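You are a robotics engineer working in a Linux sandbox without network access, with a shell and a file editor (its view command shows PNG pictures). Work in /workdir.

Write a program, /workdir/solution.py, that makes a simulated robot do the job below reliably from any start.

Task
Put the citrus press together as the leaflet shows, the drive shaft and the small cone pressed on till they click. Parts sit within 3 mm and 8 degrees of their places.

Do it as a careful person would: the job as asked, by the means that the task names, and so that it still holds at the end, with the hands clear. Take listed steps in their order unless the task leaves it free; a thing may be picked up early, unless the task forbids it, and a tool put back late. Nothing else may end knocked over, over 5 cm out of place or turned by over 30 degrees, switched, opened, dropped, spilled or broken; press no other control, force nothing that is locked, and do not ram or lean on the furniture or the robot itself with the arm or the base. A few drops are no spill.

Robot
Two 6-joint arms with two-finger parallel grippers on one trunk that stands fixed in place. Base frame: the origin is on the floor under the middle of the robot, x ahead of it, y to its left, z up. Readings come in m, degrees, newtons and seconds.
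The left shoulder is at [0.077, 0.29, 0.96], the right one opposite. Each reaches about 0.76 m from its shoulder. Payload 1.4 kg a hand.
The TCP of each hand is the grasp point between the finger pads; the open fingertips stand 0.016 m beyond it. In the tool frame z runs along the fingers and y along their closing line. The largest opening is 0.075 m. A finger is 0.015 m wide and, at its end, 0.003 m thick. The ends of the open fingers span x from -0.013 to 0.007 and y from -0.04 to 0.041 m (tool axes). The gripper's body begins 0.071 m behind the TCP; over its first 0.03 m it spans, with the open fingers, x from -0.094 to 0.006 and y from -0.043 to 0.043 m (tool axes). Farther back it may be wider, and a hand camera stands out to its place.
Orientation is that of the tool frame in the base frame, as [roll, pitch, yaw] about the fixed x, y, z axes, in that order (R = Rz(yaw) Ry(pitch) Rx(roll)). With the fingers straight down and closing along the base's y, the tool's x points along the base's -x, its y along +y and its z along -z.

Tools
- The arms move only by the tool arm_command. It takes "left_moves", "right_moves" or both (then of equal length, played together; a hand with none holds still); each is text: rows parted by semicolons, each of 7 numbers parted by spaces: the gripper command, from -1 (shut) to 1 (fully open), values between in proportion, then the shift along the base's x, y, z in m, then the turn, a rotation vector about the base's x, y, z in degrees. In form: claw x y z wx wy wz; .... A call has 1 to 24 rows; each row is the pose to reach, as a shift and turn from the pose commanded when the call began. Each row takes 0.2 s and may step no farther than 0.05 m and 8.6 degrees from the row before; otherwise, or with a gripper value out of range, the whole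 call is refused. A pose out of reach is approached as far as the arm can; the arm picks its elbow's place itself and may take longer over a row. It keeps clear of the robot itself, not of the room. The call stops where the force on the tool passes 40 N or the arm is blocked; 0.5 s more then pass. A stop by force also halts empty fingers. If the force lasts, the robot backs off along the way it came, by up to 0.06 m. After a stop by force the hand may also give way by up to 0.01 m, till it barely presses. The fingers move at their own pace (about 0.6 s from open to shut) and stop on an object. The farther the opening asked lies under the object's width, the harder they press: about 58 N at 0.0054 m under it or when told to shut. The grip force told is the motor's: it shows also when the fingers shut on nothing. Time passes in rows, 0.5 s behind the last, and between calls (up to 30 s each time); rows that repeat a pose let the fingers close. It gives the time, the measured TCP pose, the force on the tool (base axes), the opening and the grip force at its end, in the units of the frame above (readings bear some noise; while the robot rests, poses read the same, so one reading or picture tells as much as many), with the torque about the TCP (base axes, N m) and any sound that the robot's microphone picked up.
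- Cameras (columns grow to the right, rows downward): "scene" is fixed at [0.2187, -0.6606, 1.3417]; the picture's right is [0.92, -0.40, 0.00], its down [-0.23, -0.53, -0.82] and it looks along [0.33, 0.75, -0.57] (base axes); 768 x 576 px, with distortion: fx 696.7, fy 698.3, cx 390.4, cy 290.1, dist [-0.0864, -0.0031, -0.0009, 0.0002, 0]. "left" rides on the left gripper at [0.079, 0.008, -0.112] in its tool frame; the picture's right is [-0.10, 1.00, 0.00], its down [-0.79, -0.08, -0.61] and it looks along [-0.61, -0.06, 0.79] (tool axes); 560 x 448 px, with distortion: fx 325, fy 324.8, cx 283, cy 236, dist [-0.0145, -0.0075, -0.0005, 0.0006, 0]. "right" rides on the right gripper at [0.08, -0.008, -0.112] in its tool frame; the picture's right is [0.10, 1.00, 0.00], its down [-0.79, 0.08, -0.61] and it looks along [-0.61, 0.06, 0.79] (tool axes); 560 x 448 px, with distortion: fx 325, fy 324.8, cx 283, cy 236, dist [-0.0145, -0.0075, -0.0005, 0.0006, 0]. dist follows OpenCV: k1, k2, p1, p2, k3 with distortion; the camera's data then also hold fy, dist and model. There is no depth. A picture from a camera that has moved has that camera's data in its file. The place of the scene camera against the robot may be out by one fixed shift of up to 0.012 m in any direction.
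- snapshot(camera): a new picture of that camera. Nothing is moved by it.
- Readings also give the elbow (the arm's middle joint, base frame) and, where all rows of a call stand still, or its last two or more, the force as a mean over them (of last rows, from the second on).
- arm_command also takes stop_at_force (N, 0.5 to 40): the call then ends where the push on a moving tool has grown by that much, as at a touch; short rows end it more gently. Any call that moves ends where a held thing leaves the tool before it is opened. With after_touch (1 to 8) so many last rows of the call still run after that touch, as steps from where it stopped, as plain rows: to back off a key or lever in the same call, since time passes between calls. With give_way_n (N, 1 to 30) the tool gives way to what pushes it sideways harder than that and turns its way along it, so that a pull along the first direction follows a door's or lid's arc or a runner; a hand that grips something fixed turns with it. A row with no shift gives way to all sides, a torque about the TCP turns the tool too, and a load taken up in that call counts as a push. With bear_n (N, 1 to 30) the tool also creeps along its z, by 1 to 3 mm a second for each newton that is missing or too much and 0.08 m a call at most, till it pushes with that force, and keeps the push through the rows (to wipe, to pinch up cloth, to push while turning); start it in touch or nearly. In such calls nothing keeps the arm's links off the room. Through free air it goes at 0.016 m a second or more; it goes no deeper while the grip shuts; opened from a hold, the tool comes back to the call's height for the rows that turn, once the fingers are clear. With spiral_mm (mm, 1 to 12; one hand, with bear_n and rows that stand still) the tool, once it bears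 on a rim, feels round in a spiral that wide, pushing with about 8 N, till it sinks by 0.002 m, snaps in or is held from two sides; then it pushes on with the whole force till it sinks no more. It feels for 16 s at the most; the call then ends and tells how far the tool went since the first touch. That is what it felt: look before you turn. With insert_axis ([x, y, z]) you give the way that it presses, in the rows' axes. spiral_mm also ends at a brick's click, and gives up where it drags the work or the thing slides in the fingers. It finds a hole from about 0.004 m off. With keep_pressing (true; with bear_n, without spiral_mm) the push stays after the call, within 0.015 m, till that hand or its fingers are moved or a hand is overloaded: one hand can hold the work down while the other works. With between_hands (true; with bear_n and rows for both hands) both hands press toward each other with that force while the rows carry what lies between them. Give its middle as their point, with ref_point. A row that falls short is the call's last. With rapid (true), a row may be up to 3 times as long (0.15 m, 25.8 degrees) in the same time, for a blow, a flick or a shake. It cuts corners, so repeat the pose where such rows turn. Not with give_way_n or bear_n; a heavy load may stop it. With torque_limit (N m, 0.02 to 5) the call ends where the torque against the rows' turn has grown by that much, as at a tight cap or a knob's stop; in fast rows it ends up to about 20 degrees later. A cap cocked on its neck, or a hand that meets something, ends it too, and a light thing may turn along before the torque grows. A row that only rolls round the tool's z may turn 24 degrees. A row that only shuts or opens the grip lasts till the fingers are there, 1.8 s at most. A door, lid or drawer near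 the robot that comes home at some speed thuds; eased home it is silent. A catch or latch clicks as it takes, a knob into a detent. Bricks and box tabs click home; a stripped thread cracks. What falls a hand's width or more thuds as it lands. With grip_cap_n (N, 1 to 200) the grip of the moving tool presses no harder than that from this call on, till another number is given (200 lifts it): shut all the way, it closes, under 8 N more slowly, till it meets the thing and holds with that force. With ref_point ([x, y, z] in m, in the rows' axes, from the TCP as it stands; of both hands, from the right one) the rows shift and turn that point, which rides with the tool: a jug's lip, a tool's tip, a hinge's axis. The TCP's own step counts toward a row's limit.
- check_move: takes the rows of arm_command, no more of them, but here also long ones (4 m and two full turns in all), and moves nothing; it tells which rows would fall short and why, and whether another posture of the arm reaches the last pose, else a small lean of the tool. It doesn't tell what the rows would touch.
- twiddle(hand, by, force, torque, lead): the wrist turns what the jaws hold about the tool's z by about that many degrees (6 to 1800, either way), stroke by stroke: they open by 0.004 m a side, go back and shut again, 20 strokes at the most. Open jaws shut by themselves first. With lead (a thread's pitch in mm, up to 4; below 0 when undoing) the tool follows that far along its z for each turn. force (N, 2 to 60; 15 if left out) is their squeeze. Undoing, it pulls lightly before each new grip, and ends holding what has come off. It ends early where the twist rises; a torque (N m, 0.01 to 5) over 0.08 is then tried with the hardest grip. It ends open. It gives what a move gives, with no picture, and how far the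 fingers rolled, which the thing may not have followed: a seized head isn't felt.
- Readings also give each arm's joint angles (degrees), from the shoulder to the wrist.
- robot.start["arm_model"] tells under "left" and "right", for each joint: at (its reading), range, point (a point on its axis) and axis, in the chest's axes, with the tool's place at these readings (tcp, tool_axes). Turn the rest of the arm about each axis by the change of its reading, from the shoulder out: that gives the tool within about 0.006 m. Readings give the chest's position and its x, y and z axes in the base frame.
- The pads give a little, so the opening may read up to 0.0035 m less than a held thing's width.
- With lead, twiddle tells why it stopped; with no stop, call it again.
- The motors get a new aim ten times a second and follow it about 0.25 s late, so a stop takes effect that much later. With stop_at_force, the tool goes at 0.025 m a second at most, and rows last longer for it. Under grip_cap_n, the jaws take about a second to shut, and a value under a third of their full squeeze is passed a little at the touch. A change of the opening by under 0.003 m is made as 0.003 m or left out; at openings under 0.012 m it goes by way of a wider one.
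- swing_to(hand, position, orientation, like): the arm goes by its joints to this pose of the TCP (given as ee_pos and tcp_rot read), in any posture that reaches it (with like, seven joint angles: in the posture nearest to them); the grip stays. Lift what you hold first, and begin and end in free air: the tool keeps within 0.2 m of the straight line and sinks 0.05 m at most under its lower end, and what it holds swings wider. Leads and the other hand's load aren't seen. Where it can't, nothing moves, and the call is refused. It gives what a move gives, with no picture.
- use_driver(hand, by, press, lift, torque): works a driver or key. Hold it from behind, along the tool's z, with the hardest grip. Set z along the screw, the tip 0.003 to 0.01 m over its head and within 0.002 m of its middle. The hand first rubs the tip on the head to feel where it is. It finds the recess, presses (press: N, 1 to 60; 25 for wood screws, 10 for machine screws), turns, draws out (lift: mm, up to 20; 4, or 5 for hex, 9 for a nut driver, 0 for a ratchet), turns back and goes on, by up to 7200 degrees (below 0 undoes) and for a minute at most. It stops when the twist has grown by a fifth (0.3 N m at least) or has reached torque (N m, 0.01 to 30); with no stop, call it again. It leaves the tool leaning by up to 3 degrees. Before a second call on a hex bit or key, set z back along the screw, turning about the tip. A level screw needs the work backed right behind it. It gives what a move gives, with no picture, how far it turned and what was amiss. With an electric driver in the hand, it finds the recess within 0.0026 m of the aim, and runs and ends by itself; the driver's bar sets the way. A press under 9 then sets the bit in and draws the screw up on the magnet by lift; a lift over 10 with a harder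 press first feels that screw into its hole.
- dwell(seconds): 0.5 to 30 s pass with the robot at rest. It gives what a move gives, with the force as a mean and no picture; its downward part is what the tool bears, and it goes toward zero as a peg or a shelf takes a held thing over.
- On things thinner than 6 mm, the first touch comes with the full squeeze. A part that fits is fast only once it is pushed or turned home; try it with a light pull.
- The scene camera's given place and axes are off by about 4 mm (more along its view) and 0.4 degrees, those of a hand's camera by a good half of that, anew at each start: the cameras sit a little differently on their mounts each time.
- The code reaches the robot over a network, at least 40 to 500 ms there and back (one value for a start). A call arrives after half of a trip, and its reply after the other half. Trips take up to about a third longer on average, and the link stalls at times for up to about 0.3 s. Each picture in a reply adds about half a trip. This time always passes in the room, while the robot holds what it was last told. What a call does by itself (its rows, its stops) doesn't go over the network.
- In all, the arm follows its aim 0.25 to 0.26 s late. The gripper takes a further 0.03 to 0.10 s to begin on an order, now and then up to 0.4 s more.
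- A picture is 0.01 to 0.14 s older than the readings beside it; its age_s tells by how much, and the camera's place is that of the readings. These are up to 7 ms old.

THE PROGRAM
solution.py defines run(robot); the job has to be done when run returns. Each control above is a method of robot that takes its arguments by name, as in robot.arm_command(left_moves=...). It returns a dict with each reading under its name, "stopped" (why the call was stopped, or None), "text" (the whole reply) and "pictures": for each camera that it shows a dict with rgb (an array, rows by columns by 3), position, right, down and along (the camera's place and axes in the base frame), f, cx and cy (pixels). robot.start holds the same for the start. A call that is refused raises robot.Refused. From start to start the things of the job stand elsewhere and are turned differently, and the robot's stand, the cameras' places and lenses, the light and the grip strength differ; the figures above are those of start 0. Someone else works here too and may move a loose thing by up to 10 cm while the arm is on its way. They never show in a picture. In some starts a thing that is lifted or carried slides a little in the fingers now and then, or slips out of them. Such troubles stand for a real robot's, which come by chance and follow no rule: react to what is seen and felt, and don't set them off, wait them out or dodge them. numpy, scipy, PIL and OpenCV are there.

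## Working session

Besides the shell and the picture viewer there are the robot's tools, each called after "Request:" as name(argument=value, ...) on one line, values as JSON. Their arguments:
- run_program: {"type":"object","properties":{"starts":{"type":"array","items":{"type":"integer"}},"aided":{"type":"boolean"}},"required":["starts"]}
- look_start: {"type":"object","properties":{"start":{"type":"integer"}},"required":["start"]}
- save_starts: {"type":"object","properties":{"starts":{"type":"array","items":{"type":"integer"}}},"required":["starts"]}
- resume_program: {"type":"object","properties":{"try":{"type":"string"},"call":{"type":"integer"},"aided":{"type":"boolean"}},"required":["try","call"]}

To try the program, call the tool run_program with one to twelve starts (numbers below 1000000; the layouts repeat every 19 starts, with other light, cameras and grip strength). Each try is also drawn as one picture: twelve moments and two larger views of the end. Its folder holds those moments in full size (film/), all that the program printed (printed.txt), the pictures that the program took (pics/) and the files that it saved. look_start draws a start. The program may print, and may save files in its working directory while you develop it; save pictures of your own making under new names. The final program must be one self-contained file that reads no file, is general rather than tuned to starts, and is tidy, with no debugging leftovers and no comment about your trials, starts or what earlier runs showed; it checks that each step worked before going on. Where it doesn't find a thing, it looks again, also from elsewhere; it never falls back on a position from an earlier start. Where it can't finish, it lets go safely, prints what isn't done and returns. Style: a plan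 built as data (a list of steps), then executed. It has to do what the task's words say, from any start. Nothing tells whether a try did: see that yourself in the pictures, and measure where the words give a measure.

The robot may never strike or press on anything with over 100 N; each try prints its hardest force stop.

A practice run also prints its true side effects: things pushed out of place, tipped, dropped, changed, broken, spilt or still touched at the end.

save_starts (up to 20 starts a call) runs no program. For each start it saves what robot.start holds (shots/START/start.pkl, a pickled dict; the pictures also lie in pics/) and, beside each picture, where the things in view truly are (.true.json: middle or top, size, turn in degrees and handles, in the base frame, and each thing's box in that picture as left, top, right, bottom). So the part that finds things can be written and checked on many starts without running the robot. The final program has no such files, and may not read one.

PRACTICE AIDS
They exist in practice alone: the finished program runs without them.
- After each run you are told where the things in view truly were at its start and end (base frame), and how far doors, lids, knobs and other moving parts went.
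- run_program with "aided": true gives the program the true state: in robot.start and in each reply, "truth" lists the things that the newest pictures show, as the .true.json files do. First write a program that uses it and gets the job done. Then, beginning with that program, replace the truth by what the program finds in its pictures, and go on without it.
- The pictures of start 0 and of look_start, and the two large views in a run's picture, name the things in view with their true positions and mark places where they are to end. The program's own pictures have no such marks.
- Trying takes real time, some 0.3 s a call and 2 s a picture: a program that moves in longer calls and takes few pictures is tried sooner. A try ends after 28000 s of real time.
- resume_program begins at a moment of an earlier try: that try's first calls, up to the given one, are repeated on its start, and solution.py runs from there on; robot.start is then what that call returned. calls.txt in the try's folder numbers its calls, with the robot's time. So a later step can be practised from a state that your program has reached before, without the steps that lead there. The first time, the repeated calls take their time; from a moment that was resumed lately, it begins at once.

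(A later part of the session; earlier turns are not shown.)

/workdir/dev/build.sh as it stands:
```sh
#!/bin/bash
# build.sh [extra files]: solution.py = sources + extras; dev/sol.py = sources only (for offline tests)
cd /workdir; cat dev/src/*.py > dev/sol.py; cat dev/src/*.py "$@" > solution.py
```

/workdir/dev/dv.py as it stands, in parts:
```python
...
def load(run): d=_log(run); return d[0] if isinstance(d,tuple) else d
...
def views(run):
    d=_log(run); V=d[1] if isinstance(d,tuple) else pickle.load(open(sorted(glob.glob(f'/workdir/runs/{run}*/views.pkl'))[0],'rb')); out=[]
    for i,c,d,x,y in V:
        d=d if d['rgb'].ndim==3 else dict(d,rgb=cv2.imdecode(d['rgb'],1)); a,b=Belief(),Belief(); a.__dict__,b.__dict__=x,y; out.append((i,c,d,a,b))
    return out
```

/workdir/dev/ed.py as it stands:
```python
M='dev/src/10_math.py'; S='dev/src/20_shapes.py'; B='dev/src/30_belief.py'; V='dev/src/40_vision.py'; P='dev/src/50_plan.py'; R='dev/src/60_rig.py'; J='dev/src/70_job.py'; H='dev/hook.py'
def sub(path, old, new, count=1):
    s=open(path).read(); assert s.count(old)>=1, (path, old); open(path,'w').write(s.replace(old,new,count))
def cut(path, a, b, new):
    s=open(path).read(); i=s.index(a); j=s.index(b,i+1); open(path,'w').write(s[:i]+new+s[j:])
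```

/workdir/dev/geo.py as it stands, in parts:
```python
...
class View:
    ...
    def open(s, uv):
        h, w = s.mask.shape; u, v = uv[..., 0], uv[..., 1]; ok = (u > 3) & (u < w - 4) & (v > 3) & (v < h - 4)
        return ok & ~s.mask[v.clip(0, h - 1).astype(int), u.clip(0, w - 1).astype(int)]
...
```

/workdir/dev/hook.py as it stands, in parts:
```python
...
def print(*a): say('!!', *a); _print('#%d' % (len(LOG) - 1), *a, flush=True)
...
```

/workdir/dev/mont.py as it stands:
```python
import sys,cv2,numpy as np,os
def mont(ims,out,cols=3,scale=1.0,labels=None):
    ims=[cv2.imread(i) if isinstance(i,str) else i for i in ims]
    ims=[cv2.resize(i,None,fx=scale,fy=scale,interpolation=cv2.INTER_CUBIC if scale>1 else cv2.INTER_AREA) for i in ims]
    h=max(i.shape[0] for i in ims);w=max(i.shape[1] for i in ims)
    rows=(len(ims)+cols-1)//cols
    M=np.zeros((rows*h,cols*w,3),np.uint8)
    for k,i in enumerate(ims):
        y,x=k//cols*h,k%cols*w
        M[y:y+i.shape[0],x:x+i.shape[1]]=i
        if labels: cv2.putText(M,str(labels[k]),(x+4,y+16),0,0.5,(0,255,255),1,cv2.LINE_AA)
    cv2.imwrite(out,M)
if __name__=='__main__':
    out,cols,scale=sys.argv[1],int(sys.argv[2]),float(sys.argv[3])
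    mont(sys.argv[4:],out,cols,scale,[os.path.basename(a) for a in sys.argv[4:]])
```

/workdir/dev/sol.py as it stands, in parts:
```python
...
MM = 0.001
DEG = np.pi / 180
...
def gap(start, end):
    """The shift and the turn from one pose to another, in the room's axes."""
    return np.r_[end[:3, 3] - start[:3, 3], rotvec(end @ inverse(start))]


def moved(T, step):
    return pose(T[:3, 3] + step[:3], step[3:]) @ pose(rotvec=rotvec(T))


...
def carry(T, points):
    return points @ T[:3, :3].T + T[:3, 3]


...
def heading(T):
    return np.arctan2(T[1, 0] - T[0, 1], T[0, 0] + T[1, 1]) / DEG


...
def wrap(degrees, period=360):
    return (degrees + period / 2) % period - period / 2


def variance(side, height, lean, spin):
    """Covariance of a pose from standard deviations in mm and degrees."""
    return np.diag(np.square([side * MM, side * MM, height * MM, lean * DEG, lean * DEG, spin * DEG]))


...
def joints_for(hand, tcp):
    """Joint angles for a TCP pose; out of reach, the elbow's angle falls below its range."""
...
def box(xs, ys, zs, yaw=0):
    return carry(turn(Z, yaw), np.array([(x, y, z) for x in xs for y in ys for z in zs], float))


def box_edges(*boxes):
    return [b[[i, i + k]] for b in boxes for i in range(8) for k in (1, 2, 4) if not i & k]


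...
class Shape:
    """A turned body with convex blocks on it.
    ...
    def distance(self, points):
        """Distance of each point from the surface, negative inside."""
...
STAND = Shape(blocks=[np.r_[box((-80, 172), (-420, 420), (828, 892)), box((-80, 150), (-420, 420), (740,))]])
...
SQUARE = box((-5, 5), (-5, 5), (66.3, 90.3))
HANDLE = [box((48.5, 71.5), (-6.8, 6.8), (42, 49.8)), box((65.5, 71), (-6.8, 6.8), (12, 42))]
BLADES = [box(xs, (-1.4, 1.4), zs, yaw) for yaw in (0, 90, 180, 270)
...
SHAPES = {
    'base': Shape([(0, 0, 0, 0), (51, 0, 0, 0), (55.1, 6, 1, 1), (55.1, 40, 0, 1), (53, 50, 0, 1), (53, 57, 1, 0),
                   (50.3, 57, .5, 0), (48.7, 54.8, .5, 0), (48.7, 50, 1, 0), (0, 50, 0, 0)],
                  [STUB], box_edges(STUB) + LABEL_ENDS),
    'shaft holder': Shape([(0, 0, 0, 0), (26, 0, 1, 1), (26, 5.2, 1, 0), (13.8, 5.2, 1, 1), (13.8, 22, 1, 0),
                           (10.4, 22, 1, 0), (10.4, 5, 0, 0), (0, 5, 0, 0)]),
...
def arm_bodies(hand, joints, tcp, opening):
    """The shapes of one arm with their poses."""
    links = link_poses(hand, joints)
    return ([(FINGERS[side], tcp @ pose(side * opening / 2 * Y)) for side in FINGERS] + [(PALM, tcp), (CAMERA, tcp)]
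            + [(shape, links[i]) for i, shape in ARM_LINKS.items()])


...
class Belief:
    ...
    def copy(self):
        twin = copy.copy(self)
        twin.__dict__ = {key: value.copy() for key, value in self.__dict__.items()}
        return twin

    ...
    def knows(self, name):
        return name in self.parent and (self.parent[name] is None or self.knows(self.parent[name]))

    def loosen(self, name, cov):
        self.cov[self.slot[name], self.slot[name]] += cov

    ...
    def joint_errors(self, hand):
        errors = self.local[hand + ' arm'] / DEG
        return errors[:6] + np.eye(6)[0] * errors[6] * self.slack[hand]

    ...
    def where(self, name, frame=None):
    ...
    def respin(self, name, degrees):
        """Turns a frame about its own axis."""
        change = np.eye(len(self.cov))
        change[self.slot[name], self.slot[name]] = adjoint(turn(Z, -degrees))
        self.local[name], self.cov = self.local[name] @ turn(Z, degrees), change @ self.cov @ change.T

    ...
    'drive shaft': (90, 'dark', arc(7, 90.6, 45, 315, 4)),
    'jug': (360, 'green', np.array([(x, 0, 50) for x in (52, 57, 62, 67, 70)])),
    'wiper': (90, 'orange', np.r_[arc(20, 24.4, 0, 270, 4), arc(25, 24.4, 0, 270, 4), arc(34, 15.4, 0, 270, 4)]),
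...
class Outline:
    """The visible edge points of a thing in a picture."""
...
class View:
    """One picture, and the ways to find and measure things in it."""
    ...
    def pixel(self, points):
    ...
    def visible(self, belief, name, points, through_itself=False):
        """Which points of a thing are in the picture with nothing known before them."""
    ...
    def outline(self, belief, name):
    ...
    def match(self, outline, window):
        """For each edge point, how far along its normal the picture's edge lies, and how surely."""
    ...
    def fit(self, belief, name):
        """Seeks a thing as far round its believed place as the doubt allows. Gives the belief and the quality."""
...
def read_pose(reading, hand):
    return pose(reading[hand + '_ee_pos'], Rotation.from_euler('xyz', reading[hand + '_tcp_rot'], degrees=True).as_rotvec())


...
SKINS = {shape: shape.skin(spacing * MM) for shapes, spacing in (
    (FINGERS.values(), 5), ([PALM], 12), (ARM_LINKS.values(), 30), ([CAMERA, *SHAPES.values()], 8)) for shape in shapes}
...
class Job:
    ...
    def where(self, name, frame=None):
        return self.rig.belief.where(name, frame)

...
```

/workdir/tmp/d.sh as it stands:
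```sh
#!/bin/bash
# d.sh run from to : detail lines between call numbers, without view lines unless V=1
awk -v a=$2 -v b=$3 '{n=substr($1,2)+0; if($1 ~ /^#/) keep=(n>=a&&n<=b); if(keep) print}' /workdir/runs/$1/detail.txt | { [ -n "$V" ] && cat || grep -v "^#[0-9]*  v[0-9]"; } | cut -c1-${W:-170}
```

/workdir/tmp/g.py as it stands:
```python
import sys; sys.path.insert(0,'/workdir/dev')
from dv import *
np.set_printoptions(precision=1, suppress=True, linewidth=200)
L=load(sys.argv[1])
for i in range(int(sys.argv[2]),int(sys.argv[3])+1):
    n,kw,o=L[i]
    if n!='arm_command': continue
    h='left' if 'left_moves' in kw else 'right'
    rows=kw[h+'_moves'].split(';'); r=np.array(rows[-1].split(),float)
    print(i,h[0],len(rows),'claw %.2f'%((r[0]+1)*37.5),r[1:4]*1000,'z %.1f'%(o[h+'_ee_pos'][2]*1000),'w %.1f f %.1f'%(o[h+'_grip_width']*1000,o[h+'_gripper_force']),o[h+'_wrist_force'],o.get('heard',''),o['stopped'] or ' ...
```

View /workdir/tmp/a.png

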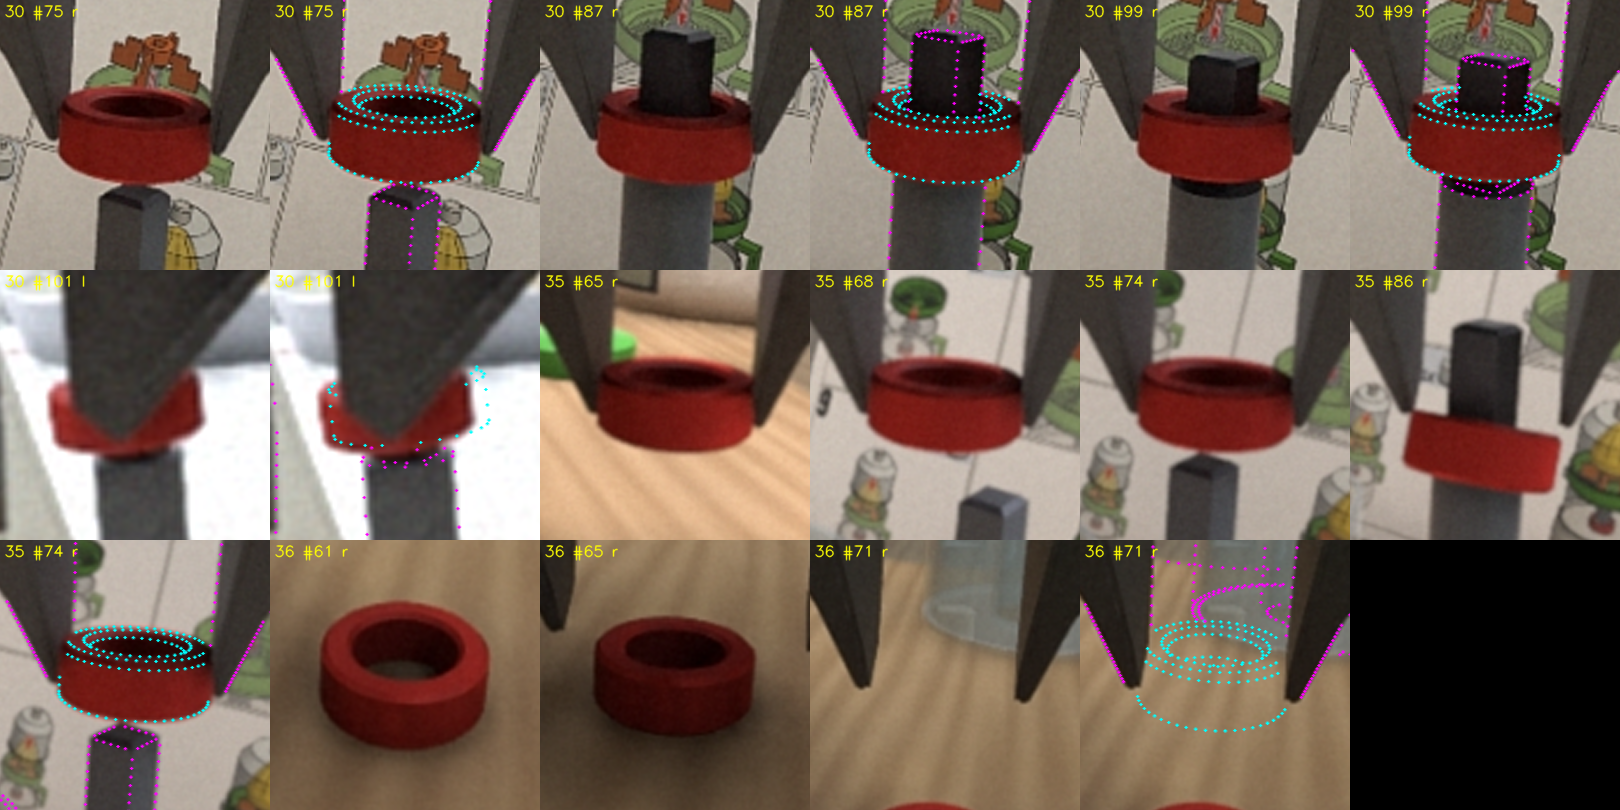

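```bash
cd /workdir; W=120 tmp/d.sh 016_start35 87 150 | grep -v "False" | head -14; python tmp/g.py 016_start36 66 70; echo; W=150 tmp/d.sh 016_start35 300 357; python tmp/g.py 016_start35 350 357 | cut -c1-150;  echo; W=140 tmp/d.sh 016_start36 24 54
```

```text
#126 !! seal ring: the seal ring is nowhere to be seen
#131   search l seal ring ('base', array([517.2,  51.6, 850.9]))
#131 PICK seal ring left cost 2.7 yaw -26 lean 36 stop None
#146   thread 33.55608937033338 True [ 1.6 34.8  0.4]
#148   refit seal ring 0.53
#148    in hand [ 7.9 -1.7 18.6] lean 50.1 w 28.9 f 10.5
#150    in hand [ 9.8 -0.9 18.4] lean 54.4 w 28.9 f 10.9
66 r 2 claw 45.00 [-1.6  0.5 -9.3] z 755.8 w 45.0 f 0.1 [-0.2, -1.1, 1.4]  
67 r 2 claw 45.00 [0.8 1.8 1.1] z 755.9 w 45.0 f 0.2 [-3.2, -0.9, 0.6]  
68 r 2 claw 45.00 [ 0.5 -0.1  1. ] z 756.1 w 45.0 f 0.1 [0.5, 0.0, 0.1]  
69 r 6 claw 28.00 [0. 0. 0.] z 755.4 w 28.5 f 0.6 [0.5, 0.0, -0.5]  
70 r 6 claw 28.00 [ 0.1  0.1 45. ] z 797.1 w 27.5 f 0.0 [2.9, 0.5, -1.5]  

#302   thread 32 True [ 0.6 29.8  0.3]
#303    in hand [ 9.5  0.  33.3] lean 22.1 w 22.7 f 57.0
#310   thread 21 True [ 0.4 21.3  0.2]
#313   thread 3 True [0.4 2.6 0.3]
#314   press 4 F [3.48, -1.99, 5.87] moved [-1.3 -1.5 -4.4  0.3  0.6 -0.4]
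#315   home [ 1.1 -0.3  0.5]
#318 DONE wipw in base: [  0.    0.1 100.7] tilt 0.4 head 89.2 t 670 real 1045
#318 PICK small cone left cost 1.8 yaw -29 lean 29 stop None
#329    in hand [ 6.8 -0.1 21.9] lean 28.9 w 40.2 f 56.5
#331    in hand [ 7.  -0.1 21.8] lean 29.5 w 40.2 f 57.2
#334   socket cons in left: [ 7.  -0.1 21.7] tilt 150.4 head 68.6
#336    in hand [ 7.  -0.2 21.7] lean 29.3 w 40.2 f 57.1
#338   thread 20 True [ 1.1 17.6  0.3]
#339    in hand [ 7.  -0.2 21.7] lean 29.1 w 40.2 f 57.0
#347   thread 9 True [1.  8.3 0.5]
#348   thread 3 True [0.7 1.7 0.5]
#349   press 4 F [1.77, -0.67, 5.44] moved [-0.9 -1.2 -2.7  0.4  0.1 -0.3]
#350   press 10 F [-0.75, 0.16, 8.99] moved [-1.8 -0.8 -5.   0.8  0.3 -0.2]
#351   press 16 F [1.48, -0.95, 15.07] moved [-2.6  0.5 -7.6  0.9  0.4 -0.3]
#352 l {} F [2.8, -2.0, 19.8] w 0.0402 56.6 ['heard: snap']
#352   press 21 F [2.63, -0.98, 19.71] moved [ -4.6   0.7 -11.7   1.2   1.1  -0.3]
#353   home [ 2.3 -1.6  1.2]
#354 l {} F [0.6, 0.0, 0.7] w 0.0572 0.0 ["left hand out of reach, approached as far as the arm can: row 1 (row 1: the arm can't take that pose from t
#354 !! small cone: the arm cannot get there
#357   refit small cone 0.01
#357    in hand [ 7.  -0.2 21.7] lean 29.1 w 57.2 f 0.1
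#357 DONE cons in base: [ -2.3  -6.  164.1] tilt 0.9 head 89.6 t 744 real 1188
350 l 8 claw 0.00 [-16.2  11.4 -27.7] z 896.1 w 40.2 f 56.7 [-0.6, 1.4, 8.8]  
351 l 8 claw 0.00 [-17.7  12.1 -25.2] z 893.5 w 40.2 f 56.3 [0.3, -0.4, 14.9]  
352 l 7 claw 0.00 [-15.8  10.5 -19.1] z 889.4 w 40.2 f 56.6 [2.8, -2.0, 19.8] snap 
353 l 7 claw 0.00 [ 55.1 -40.4  81.9] z 897.7 w 40.2 f 56.2 [-3.6, 3.3, 0.3]  
354 l 6 claw 57.00 [0. 0. 0.] z 898.7 w 57.2 f 0.0 [0.6, 0.0, 0.7]  
355 l 2 claw 57.00 [0. 0. 2.] z 886.3 w 57.2 f 0.1 [2.4, 0.1, -0.3]  
356 l 7 claw 57.00 [-0.3  0.1 50.2] z 935.0 w 57.2 f 0.1 [-0.3, -0.1, -0.8]  

#25    in hand [14.   0.1 43.6] lean 21.9 w 16.8 f 52.1
#28   thread 21 True [ 1.3 21.1  0.4]
#29    in hand [14.   0.1 43.7] lean 22.1 w 16.8 f 52.2
#40   thread 10 True [ 0.7 11.   0.2]
#43   thread 3 False [ 0.8 10.6  0.4]
#44   WIGGLE [ -3.4  -1.2 -28.4  -0.6   1.5   0.1]
#48   thread 3 False [ 0.9 11.1  0.4]
#49   press 4 F [-1.0, -0.76, 3.54] moved [-0.2 -0.3 -0.  -0.3  0.  -0.1]
#50   press 10 F [1.22, 1.05, 10.09] moved [-0.5 -0.9 -0.7 -0.5  0.2 -0.1]
#51   press 16 F [0.72, 0.52, 16.18] moved [-1.4 -1.9 -1.7 -0.5  0.1 -0.3]
#52   press 21 F [-0.22, 0.69, 19.74] moved [-2.5 -3.  -2.4 -0.8  0.5 -0.3]
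#53   press 26 F [1.76, 0.72, 19.4] moved [ -5.6  -5.  -14.7  -1.    1.8  -1.7]
#54 r {} F [2.8, 2.2, 23.8] w 0.017 52.2 ['heard: snap']
#54   press 31 F [3.23, 2.98, 24.27] moved [ -5.1  -5.3 -16.7  -1.1   2.1  -1.4]
```

```bash
cd /workdir; grep -h "out of reach" runs/016_start35/detail.txt | cut -c1-420; grep -h "out of reach" runs/016_start46/detail.txt | cut -c1-420 | head -3; W=140 tmp/d.sh 016_start46 44 52 | grep -v "out of reach"; cd dev; python - <<'E'
from dv import *
for s in (33,20,34):
    V=views('016_start%d'%s); out=[]
    for k,(i,c,d,x,y) in enumerate(V):
        if y.knows('jug') and y.parent['jug'] and c!='scene':
            v=View(c,d); o=v.outline(y,'jug')
            if o is None or o.on_line.sum()<15: continue
            t=y.copy(); t.loosen('jug',variance(.3,0,0,6)); f,q=v.fit(t,'jug')
            out.append('%d%s:%.0f>%.0f(%.1f)'%(i,'' if y.parent['jug']=='base' else 'h',heading(y.where('jug')),heading(f.where('jug')),q))
    print(s,' '.join(out)); print([l.split(' in ')[0] for l in open('../runs/016_start%d/detail.txt'%s) if 'DONE' in l or 'WIGGLE' in l])
E
```

```text
#354 l {} F [0.6, 0.0, 0.7] w 0.0572 0.0 ["left hand out of reach, approached as far as the arm can: row 1 (row 1: the arm can't take that pose from this posture; short by 0.0 m and 3.0 degrees)"]
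#48 l {} F [0.4, -0.9, 0.3] w 0.0446 0.1 ["left hand out of reach, approached as far as the arm can: row 4 (row 4: the arm would meet the robot's body; short by 0.014 m and 2.0 degrees)"]
#51 l {} F [-3.9, 2.8, 0.4] w 0.0446 0.1 ["left hand out of reach, approached as far as the arm can: row 1 (row 1: the arm would meet the robot's body; short by 0.003 m and 0.0 degrees)"]
#55 l {} F [0.2, 1.5, 0.8] w 0.0446 0.1 ["left hand out of reach, approached as far as the arm can: row 1 (row 1: the arm would meet the robot's body; short by 0.013 m and 0.0 degrees)"]
#46 DONE shad in base: [ 0.4 -0.6 49.2] tilt 0.4 head -0.1 t 106 real 235
#46 PICK seal ring left cost 7.6 yaw -30 lean 35 stop None
#48 !! seal ring: the arm cannot get there
#51 !! seal ring: the arm cannot get there
33 108h:54>54(1.2) 113h:-90>-92(1.1) 125h:-90>-90(1.0) 136:-91>-91(1.1) 140:-91>-91(0.6) 143:-91>-98(1.0) 150:-91>-98(1.0) 153:-91>-87(1.2) 156:-91>-88(1.2) 163:-91>-90(1.1) 174:-91>-94(1.0) 223:-91>-86(0.9) 243:-91>-97(0.9) 246:-90>-102(0.8) 250:-90>-96(1.1) 256:-90>-97(0.6) 305:-90>-98(1.1) 320:-90>-98(0.8) 329:-90>-97(0.9) 343:-90>-97(0.8)
['#47 DONE shad', '#98 DONE rins', '#136 DONE jugj', '#174 DONE strs', '#206 DONE wipw', '#243 DONE cons', '#305 DONE conl', '#343 DONE covd']
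20 104h:55>53(0.9) 109h:-96>-102(1.1) 123h:-97>-102(1.0) 137:-98>-98(1.0) 141:-98>-102(0.9) 147:-98>-102(1.2) 151:-98>-102(0.8) 154:-98>-96(0.9) 158:-98>-97(0.9) 165:-98>-98(0.8) 176:-98>-96(0.8) 178:-98>-102(0.8) 217:-98>-97(1.0) 232:-98>-103(1.1) 243:-98>-92(0.8) 289:-98>-102(0.8) 294:-98>-102(1.1) 306:-98>-102(0.7) 309:-98>-103(0.9) 313:-98>-103(0.9) 319:-98>-103(0.9) 323:-98>-101(0.6) 333:-98>-102(0.7) 345:-99>-101(0.7)
['#48 DONE shad', '#92 DONE rins', '#137 DONE jugj', '#172   WIGGLE [ -1.   -1.5 -14.1  -0.9   0.8   0.1]\n', '#192 DONE strs', '#229 DONE wipw', '#274 DONE cons', '#306 DONE conl', '#345 DONE covd']
34 120h:57>57(1.1) 124h:30>32(1.0) 146h:18>17(1.0) 150h:-84>-86(1.0) 163h:-84>-87(0.9) 173:-83>-83(1.2) 176:-83>-80(0.9) 179:-83>-80(0.8) 186:-83>-80(0.9) 189:-83>-83(1.2) 194:-83>-83(1.3) 204:-83>-83(1.2) 215:-83>-83(1.1) 234:-83>-84(1.0) 249:-84>-84(1.2) 269:-84>-85(1.3) 272:-84>-82(1.1) 297:-84>-84(1.2) 304:-85>-85(1.4) 308:-85>-82(1.2) 336:-86>-83(1.0) 342:-86>-83(0.9) 353:-86>-83(1.0) 356:-86>-88(1.2) 379:-86>-85(0.9)
['#37   WIGGLE [ -5.2  -3.4 -14.4  -1.1   1.4  -0.3]\n', '#59 DONE shad', '#105 DONE rins', '#173 DONE jugj', '#215 DONE strs', '#249 DONE wipw', '#283   WIGGLE [ -3.2  -2.6 -22.4  -1.2   2.2   0.1]\n', '#322 DONE cons', '#353 DONE conl', '#388 DONE covd']
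```

```bash
cd /workdir/dev; cat > ../tmp/j1.py <<'E'
import sys; sys.path.insert(0,'/workdir/dev')
from dv import *
import sol
def crop(v,b,pt,rad,size,names):
    T=b.where('jug',v.lens); c=v.pixel(carry(T,np.array([pt])*MM))[0]; dist=np.linalg.norm(carry(T,np.array(pt)*MM)); k=-size/(2*rad*MM*v.data['f']/dist)
    M=np.array([[k,0,size/2-k*c[0]],[0,k,size/2-k*c[1]]]); im=cv2.warpAffine(np.ascontiguousarray(v.data['rgb'][:,:,::-1]),M,(size,size),flags=cv2.INTER_CUBIC)
    o=v.outline(b,'jug')
    if names and o is not None:
        for p in o.pixels@M[:,:2].T+M[:,2]: cv2.circle(im,tuple(np.int32(p*16)),20,(255,0,255),-1,cv2.LINE_AA,4)
    return im
def jugviews(runs,maxd=0.2):
    for s in runs:
        V=views('016_start%d'%s)
        for k,(i,c,d,x,y) in enumerate(V):
            if c=='scene' or not y.knows('jug') or y.parent['jug']: continue
            b=y.copy(); b.respin('jug',(46 if s%19==9 else 50)-heading(b.where('jug'))); v=View(c,d)
            P=carry(b.where('jug'),np.array([(60,0,50),(72,0,15)])*MM); dist=np.linalg.norm(P[0]-b.where(v.lens)[:3,3])
            if dist<maxd and v.visible(b,'jug',np.array([(60,0,51),(72,0,15)])*MM,True).all(): yield s,i,v,b,y
if __name__=='__main__':
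    ims=[];lab=[]
    for s,i,v,b,y in list(jugviews((33,20,34,32,45,28),0.24))[::2][:9]:
        for n in (0,1): ims.append(crop(v,b,(60,0,35),32,270,n)); lab.append('%d #%d %.0f'%(s,i,heading(y.where('jug'))))
    mont(ims,'/workdir/tmp/a.png',6,1,lab)
E
python ../tmp/j1.py
```

```text
(no output)
```

View /workdir/tmp/a.png

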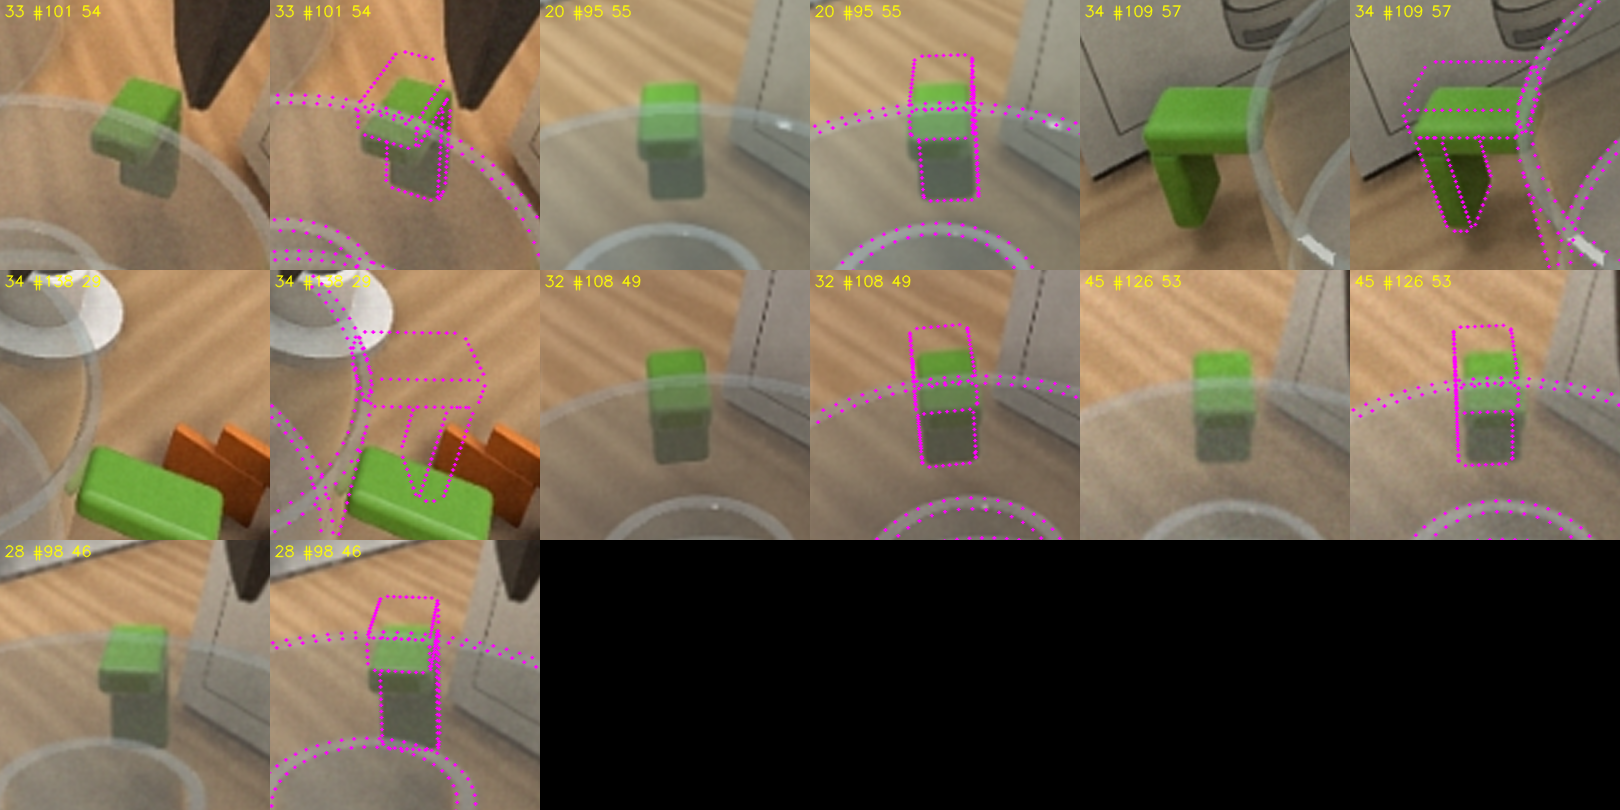

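```bash
cd /workdir/dev; cat > ../tmp/j2.py <<'E'
import sys; sys.path.insert(0,'/workdir/tmp')
from j1 import *
np.set_printoptions(precision=2)
data=[d for d in jugviews((33,20,23,25,30,35,36,32,45,28),0.36)]+[d for d in jugviews((34,),0.36) if d[1]<112]
print(len(data))
def boxes(p): return [box((48.5,p[0]),(-p[1],p[1]),(p[2],p[3])), box((p[4],p[5]),(-p[6],p[6]),(p[7],p[2]))]
prof=[(15.7, 0, 0, 0), (48, 0, 0, 0), (48, 3.5, 1, 1), (48, 51.6, 1, 0), (45.3, 51.6, 1, 0),(45.3, 3.5, 1, 0), (18.6, 3.5, 0, 1), (18.6, 43.6, 1, 0), (15.6, 43.6, 1, 0), (15.6, 3.5, 1, 0)]
p=np.array([71.5,6.8,37,43.8,65.5,71,6.8,12.])
def pts(p):
    E=np.array(box_edges(*boxes(p)))*MM; t=np.linspace(.2,.8,4)[:,None,None]
    return (E[:,0]+t*(E[:,1]-E[:,0])).reshape(-1,3),np.tile(E[:,1]-E[:,0],(4,1))
for win in (2.5,2,1.5,1.2,1,.8,.8):
    sol.SHAPES['jug']=Shape(prof,boxes(p),box_edges(*boxes(p)),clear=True); A=np.eye(8)*2; r=np.zeros(8); e=[]
    for s,i,v,b,y in data:
        P,D=pts(p); seen=v.visible(b,'jug',P); T=b.where('jug',v.lens)
        if seen.sum()<8: continue
        px=v.pixel(carry(T,P[seen])); t=v.pixel(carry(T,P[seen]+1e-3*D[seen]))-px; n=t[:,::-1]*(-1,1)/np.linalg.norm(t,axis=1)[:,None]
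        g,w=v.match(Outline(px,n,None,None,None),win)
        J=np.stack([((v.pixel(carry(T,pts(p+.01*np.eye(8)[k])[0][seen]))-px)*n).sum(1)*100 for k in range(8)],1)
        A+=J.T@(J*w[:,None]); r+=J.T@(w*g); e.append(np.sqrt((w*g*g).sum()/w.sum()))
    p=p+1.3*np.linalg.solve(A,r); print(p,np.mean(e).round(2))
sol.SHAPES['jug']=Shape(prof,boxes(p),box_edges(*boxes(p)),clear=True)
out=[]
for s,i,v,b,y in data:
    for d in (-5,5):
        t=b.copy(); t.respin('jug',d); t.loosen('jug',variance(.3,0,0,6)); out.append(heading(v.fit(t,'jug')[0].where('jug'))-heading(b.where('jug')))
print(np.round(out).astype(int).reshape(-1,2).T)
ims=[crop(v,b,(60,0,30),32,270,1) for s,i,v,b,y in data[::max(1,len(data)//6)][:6]]; mont(ims,'/workdir/tmp/a.png',6,1,['']*6)
E
python ../tmp/j2.py
```

```text
40
[71.29  6.8  37.15 42.82 66.12 71.18  6.74 12.05] 1.05
[71.45  6.81 36.96 42.19 66.28 71.24  6.73 12.06] 0.89
[71.55  6.81 36.72 42.   66.25 71.25  6.75 12.08] 0.73
[71.59  6.81 36.66 41.99 66.14 71.24  6.76 12.13] 0.67
[71.66  6.8  36.66 41.98 66.01 71.21  6.77 12.17] 0.63
[71.75  6.79 36.66 41.96 65.88 71.14  6.77 12.22] 0.6
[71.8   6.79 36.66 41.94 65.83 71.13  6.76 12.25] 0.6
[[ 0  0  0  0 -2  0 -1 -6  0 -6 -5 -5 -6  0  0 -4  0 -2 -5 -7 -6 -3 -5 -5 -4 -1 -1 -1 -1 -2 -2 -4 -3 -4 -4  0  0  0  0 -4]
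 [ 0  2  0  0  0  0  2  3  1  1  0  0  0  0  0  0  0  0  5  0  1  5  2  4  1 -1  4  4  4  5  5  0  0  0  1  0  0  0  5  0]]
```

View /workdir/tmp/a.png

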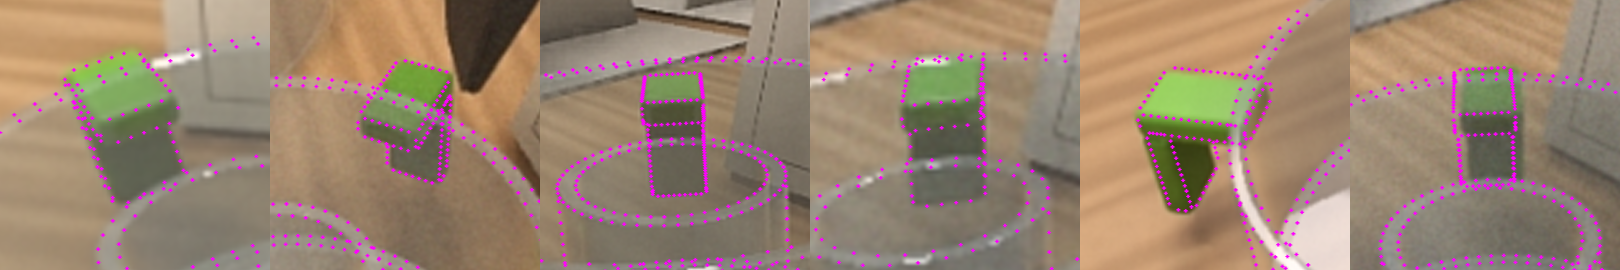

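```bash
cd /workdir; python - <<'E'
import sys; sys.path.insert(0,'dev')
from ed import *
sub(S,"HANDLE = [box((48.5, 71.5), (-6.8, 6.8), (42, 49.8)), box((65.5, 71), (-6.8, 6.8), (12, 42))]","HANDLE = [box((47, 71.8), (-6.8, 6.8), (36.3, 42)), box((65.8, 71.2), (-6.8, 6.8), (12.2, 36.3))]")
sub(V,"np.array([(x, 0, 50) for x in (52, 57, 62, 67, 70)])","np.array([(x, y, 42.3) for x in (54, 61, 68) for y in (-4.5, 0, 4.5)])")
E
dev/build.sh dev/hook.py; cd dev; cat > ../tmp/j3.py <<'E'
import sys; sys.path.insert(0,'/workdir/dev')
from dv import *
TR={20:-96,23:-88,25:-97,28:-89,30:-96,32:-88,33:-90,34:-84,35:-90,36:0,45:-89,46:92}
ims=[];lab=[]
for s,tr in TR.items():
    V=views('016_start%d'%s); out=[]
    for k,(i,c,d,x,y) in enumerate(V[:11]):
        if c=='scene' or not y.knows('base') or y.parent.get('drive shaft')=='base': continue
        v=View(c,d); o=v.outline(y,'base')
        if o is None or o.on_line.sum()<8: continue
        t=y.copy(); t.respin('base',tr-heading(t.where('base'))); b=t.copy(); t.loosen('base',variance(0,0,0,8))
        out.append('%d:%+.0f>%+.0f'%(np.linalg.norm(y.where('base',v.lens)[:3,3])*100,wrap(heading(y.where('base'))-tr),wrap(heading(v.fit(t,'base')[0].where('base'))-tr)))
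        if s in (36,46,34) and k in (4,8,9):
            T=b.where('base',v.lens); cc=v.pixel(carry(T,np.array([[0,0,.057]])))[0]; kk=-260/(0.028*d['f']/np.linalg.norm(carry(T,.057*Z))); M=np.array([[kk,0,130-kk*cc[0]],[0,kk,130-kk*cc[1]]])
            im=cv2.warpAffine(np.ascontiguousarray(d['rgb'][:,:,::-1]),M,(260,260),flags=cv2.INTER_CUBIC); ims.append(im.copy())
            for p in v.outline(b,'base').pixels@M[:,:2].T+M[:,2]: cv2.circle(im,tuple(np.int32(p*16)),28,(255,0,255),-1,cv2.LINE_AA,4)
            ims.append(im); lab+=['%d #%d'%(s,i)]*2
    print(s,' '.join(out))
mont(ims,'/workdir/tmp/a.png',6,1,lab)
E
python ../tmp/j3.py
```

```text
20 33:+1>+0 33:+0>-1 22:-0>-1 21:-0>+0
23 45:+0>-0 54:+0>-0 33:+0>+1 34:+0>-0 38:+0>+0 22:+0>-2 21:+0>+1
25 44:-0>-0 33:-0>+0 34:-0>-1 22:-0>-1 22:-0>-1
28 49:-0>-0 33:-0>+0 34:-1>-1 44:-0>+0 22:-0>+0 22:-0>-0
30 51:+1>+1 33:-84>+1 34:+1>-0 41:+1>+1 20:+1>+1 19:+1>+0
32 45:+83>+0 41:+0>+0 34:+0>+1 34:+0>-0 29:-0>-0 23:-0>+6 22:-0>+9 22:-0>+1
33 46:+0>+0 33:+0>+1 34:+0>-0 22:-0>+1 21:-0>-0
34 33:+0>+1 34:+0>-0 22:-0>+4 21:-0>-0 22:-0>-0
35 51:-0>-0 34:+1>+2 34:+0>-0 23:+1>+1 22:+1>+1
36 49:+13>+2 43:+6>+1 33:+6>+3 34:+6>+1 22:+6>+1 22:+6>+1
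45 43:+152>+0 34:-0>-0 34:-0>-1 24:-1>-1 24:-1>-1
46 41:-75>-6 39:-75>+6 34:+3>+3 34:+3>-1 25:+4>+5
```

View /workdir/tmp/a.png

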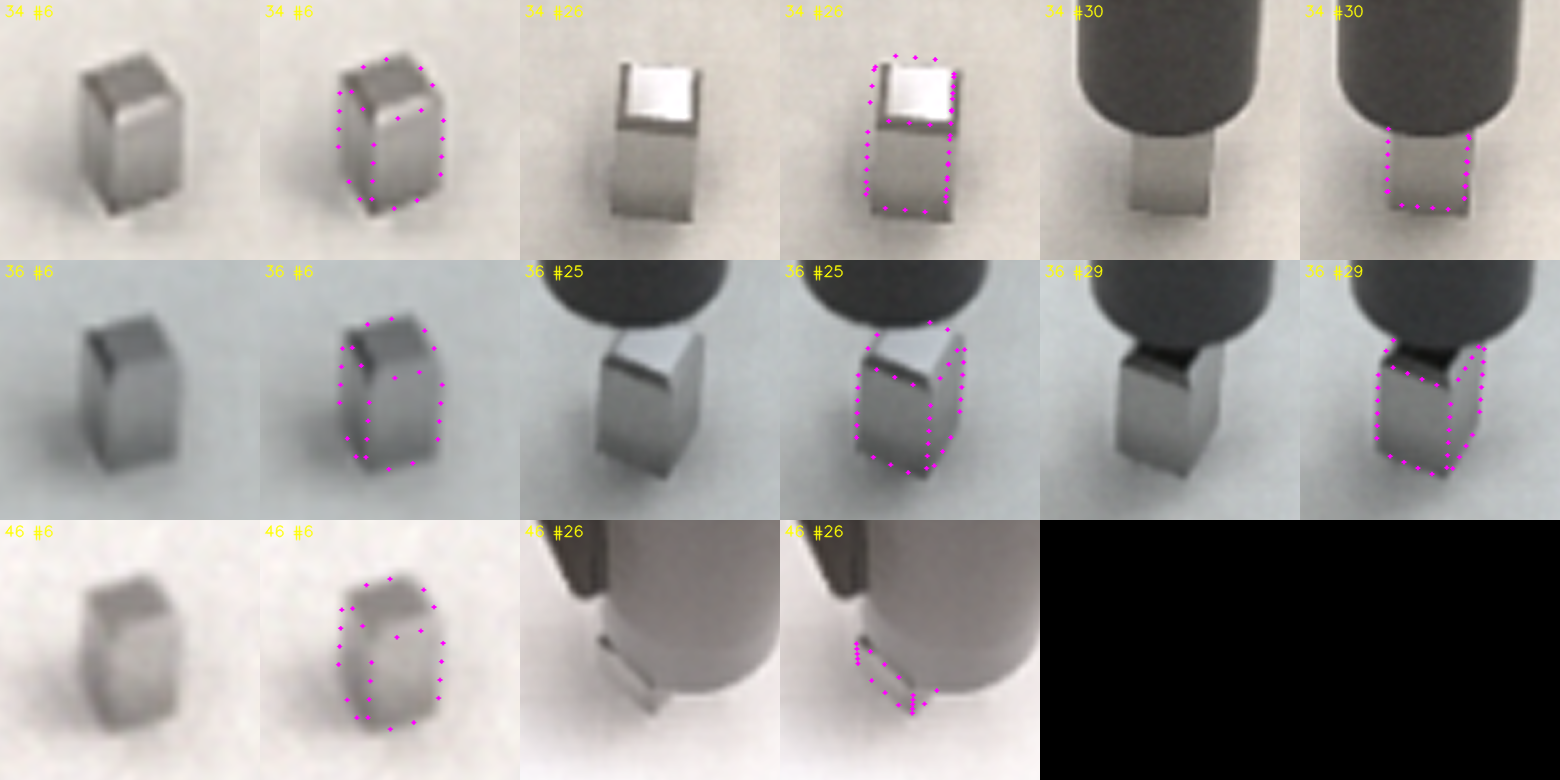

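```bash
cd /workdir/dev; python - <<'E'
from dv import *
np.set_printoptions(precision=1)
L=load('016_start35'); h='left'; cmd=read_pose(L[0][2],h)
for i,(n,kw,o) in enumerate(L):
    if n!='arm_command' or h+'_moves' not in kw: continue
    r=np.array(kw[h+'_moves'].split(';')[-1].split(),float); cmd=moved(cmd,r[1:]*(1,1,1,DEG,DEG,DEG))
    if i>=346 or i in (335,333): print(i,'cmd q',joints_for(h,cmd),'read',np.array(o['left_joint angles'])[[0,1,3,4,5,6]],'strain',gap(read_pose(o,h),cmd)/(MM,MM,MM,DEG,DEG,DEG))
    if o['stopped']: cmd=read_pose(o,h)
L=load('016_start46'); V=views('016_start46'); cmd=read_pose(L[0][2],h)
for i,(n,kw,o) in enumerate(L[:50]):
    if n!='arm_command' or h+'_moves' not in kw: continue
    rows=[moved(cmd,np.array(r.split(),float)[1:]*(1,1,1,DEG,DEG,DEG)) for r in kw[h+'_moves'].split(';')]; cmd=rows[-1]
    if i>=47:
        for T in rows[-6:]+[read_pose(o,h)]:
            q=joints_for(h,T); B=arm_bodies(h,q,T,0.045)
            print(i,T[:3,3]*1000,q,[round(1000*STAND.distance(carry(F,SKINS[s])).min(),1) for s,F in B])
b=V[-1][4]; print(b.joint_errors('left'), b.where('seal ring')[:3,3]*1000)
E
```

```text
335 cmd q [ 27.3  42.4  62.1  47.8  70.  -37.1] read [ 27.5  42.   63.7  48.4  70.8 -37.6] strain [ 6.9 -3.9  5.8 -1.6 -0.8  0.4]
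346 cmd q [ 26.7  41.8  66.7  43.1  69.6 -37.1] read [ 27.   41.7  66.5  44.5  69.9 -37.5] strain [ 4.7 -1.1 -0.3 -0.8 -0.7  0.4]
347 cmd q [ 26.8  41.8  67.   42.9  69.7 -37.2] read [ 27.   41.4  67.3  43.7  69.8 -37.5] strain [ 4.6 -0.7 -0.2 -0.5 -0.6  0.4]
348 cmd q [ 26.8  42.1  67.5  42.3  69.9 -37.3] read [ 27.2  41.8  68.1  42.8  70.4 -37.7] strain [ 4.5 -0.3  1.4 -0.9 -0.2  0.5]
349 cmd q [ 27.2  43.2  69.   44.4  71.1 -37.7] read [ 27.4  42.1  68.   42.9  70.7 -37.9] strain [ -9.    8.3 -17.    1.9   3.1   0.6]
350 cmd q [ 27.2  45.3  70.4  46.7  72.  -37.6] read [ 27.6  42.2  68.2  42.9  71.  -37.8] strain [-24.3  19.2 -42.4   5.    7.7   0.9]
351 cmd q [ 27.2  47.4  71.7  49.   72.9 -37.6] read [ 27.5  42.2  68.7  42.7  71.  -38. ] strain [-41.3  30.1 -65.    8.3  12.3   1.2]
352 cmd q [ 27.2  49.2  72.9  51.   73.7 -37.6] read [ 27.6  42.6  68.8  42.9  71.  -37.9] strain [-55.1  40.4 -80.   10.9  15.7   1.4]
353 cmd q [ 27.6  42.5  68.6  43.2  71.  -37.9] read [ 27.7  41.9  68.5  42.5  71.1 -37.9] strain [-3.   2.5 -6.3  0.5  1.3  0.1]
354 cmd q [ 27.6  42.5  68.6  43.2  71.  -37.9] read [ 27.5  41.8  68.5  42.5  70.9 -37.8] strain [-3.9  1.9 -7.3  0.8  1.3 -0.2]
355 cmd q [ 27.6  42.4  68.2  43.6  71.  -37.9] read [ 27.5  40.4  73.9  38.3  71.1 -37.8] strain [ 2.  -1.4  7.1  0.7  1.5 -0.1]
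356 cmd q [ 27.6  42.   57.5  54.7  71.  -37.9] read [ 27.6  39.1  64.8  48.8  71.2 -37.8] strain [ 2.8 -1.4  8.6  0.7  1.4 -0.2]
47 [243.7 -18.  900.1] [50.6 43.7 68.  82.1 77.9 35.4] [np.float64(65.7), np.float64(54.6), np.float64(72.9), np.float64(133.7), np.float64(22.5), np.float64(153.2), np.float64(122.0)]
47 [235.1 -10.3 898.7] [51.4 42.9 70.1 82.1 77.9 30.5] [np.float64(59.1), np.float64(43.7), np.float64(68.4), np.float64(131.3), np.float64(22.4), np.float64(150.0), np.float64(116.9)]
47 [226.8  -2.5 897.3] [52.3 42.2 72.2 82.  78.  25.7] [np.float64(53.0), np.float64(33.3), np.float64(64.9), np.float64(128.9), np.float64(22.2), np.float64(146.9), np.float64(114.4)]
47 [219.1   5.4 896. ] [53.1 41.4 74.3 82.  78.  20.8] [np.float64(47.2), np.float64(23.7), np.float64(60.8), np.float64(126.5), np.float64(22.1), np.float64(143.8), np.float64(111.8)]
47 [211.8  13.5 894.8] [53.9 40.6 76.4 82.  78.1 15.9] [np.float64(41.9), np.float64(14.7), np.float64(57.1), np.float64(124.2), np.float64(22.0), np.float64(140.7), np.float64(107.1)]
47 [211.8  13.5 894.8] [53.9 40.6 76.4 82.  78.1 15.9] [np.float64(41.9), np.float64(14.7), np.float64(57.1), np.float64(124.2), np.float64(22.0), np.float64(140.7), np.float64(107.1)]
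47 [213.3  12.4 893.5] [53.7 41.2 75.8 82.1 78.  16. ] [np.float64(43.3), np.float64(16.2), np.float64(56.4), np.float64(122.7), np.float64(22.1), np.float64(139.1), np.float64(107.8)]
48 [207.3  19.6 868.3] [53.9 43.9 78.7 79.8 78.1 15.9] [np.float64(37.0), np.float64(9.9), np.float64(37.3), np.float64(95.2), np.float64(22.5), np.float64(109.1), np.float64(86.3)]
48 [201.5  27.6 842.6] [53.9 47.2 81.  77.6 78.1 15.9] [np.float64(30.7), np.float64(3.7), np.float64(21.1), np.float64(75.8), np.float64(23.2), np.float64(90.1), np.float64(64.8)]
48 [194.3  37.5 818. ] [53.9 50.5 83.3 75.4 78.1 15.9] [np.float64(27.4), np.float64(0.9), np.float64(16.0), np.float64(60.8), np.float64(24.0), np.float64(86.4), np.float64(61.4)]
48 [185.7  49.2 794.6] [53.9 53.7 85.5 73.2 78.1 15.9] [np.float64(24.2), np.float64(-2.1), np.float64(9.6), np.float64(41.4), np.float64(25.0), np.float64(67.0), np.float64(56.6)]
48 [185.7  49.2 794.6] [53.9 53.7 85.5 73.2 78.1 15.9] [np.float64(24.2), np.float64(-2.1), np.float64(9.6), np.float64(41.4), np.float64(25.0), np.float64(67.0), np.float64(56.6)]
48 [190.6  44.1 810. ] [53.8 51.4 84.7 74.6 78.1 15.7] [np.float64(25.5), np.float64(-0.9), np.float64(13.4), np.float64(52.6), np.float64(24.3), np.float64(78.4), np.float64(59.5)]
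49 [185.7  49.2 796.6] [53.9 53.5 85.5 73.5 78.1 15.9] [np.float64(23.7), np.float64(-2.6), np.float64(9.6), np.float64(43.4), np.float64(24.9), np.float64(67.0), np.float64(56.6)]
49 [185.7  49.2 796.6] [53.9 53.5 85.5 73.5 78.1 15.9] [np.float64(23.7), np.float64(-2.6), np.float64(9.6), np.float64(43.4), np.float64(24.9), np.float64(67.0), np.float64(56.6)]
49 [190.2  44.  810.2] [53.8 51.4 84.6 74.7 78.1 15.7] [np.float64(25.1), np.float64(-1.4), np.float64(13.0), np.float64(52.7), np.float64(24.3), np.float64(78.3), np.float64(59.2)]
[-1.1  0.4 -0.1  0.1 -1.1  3. ] [181.6  49.8 740.4]
```

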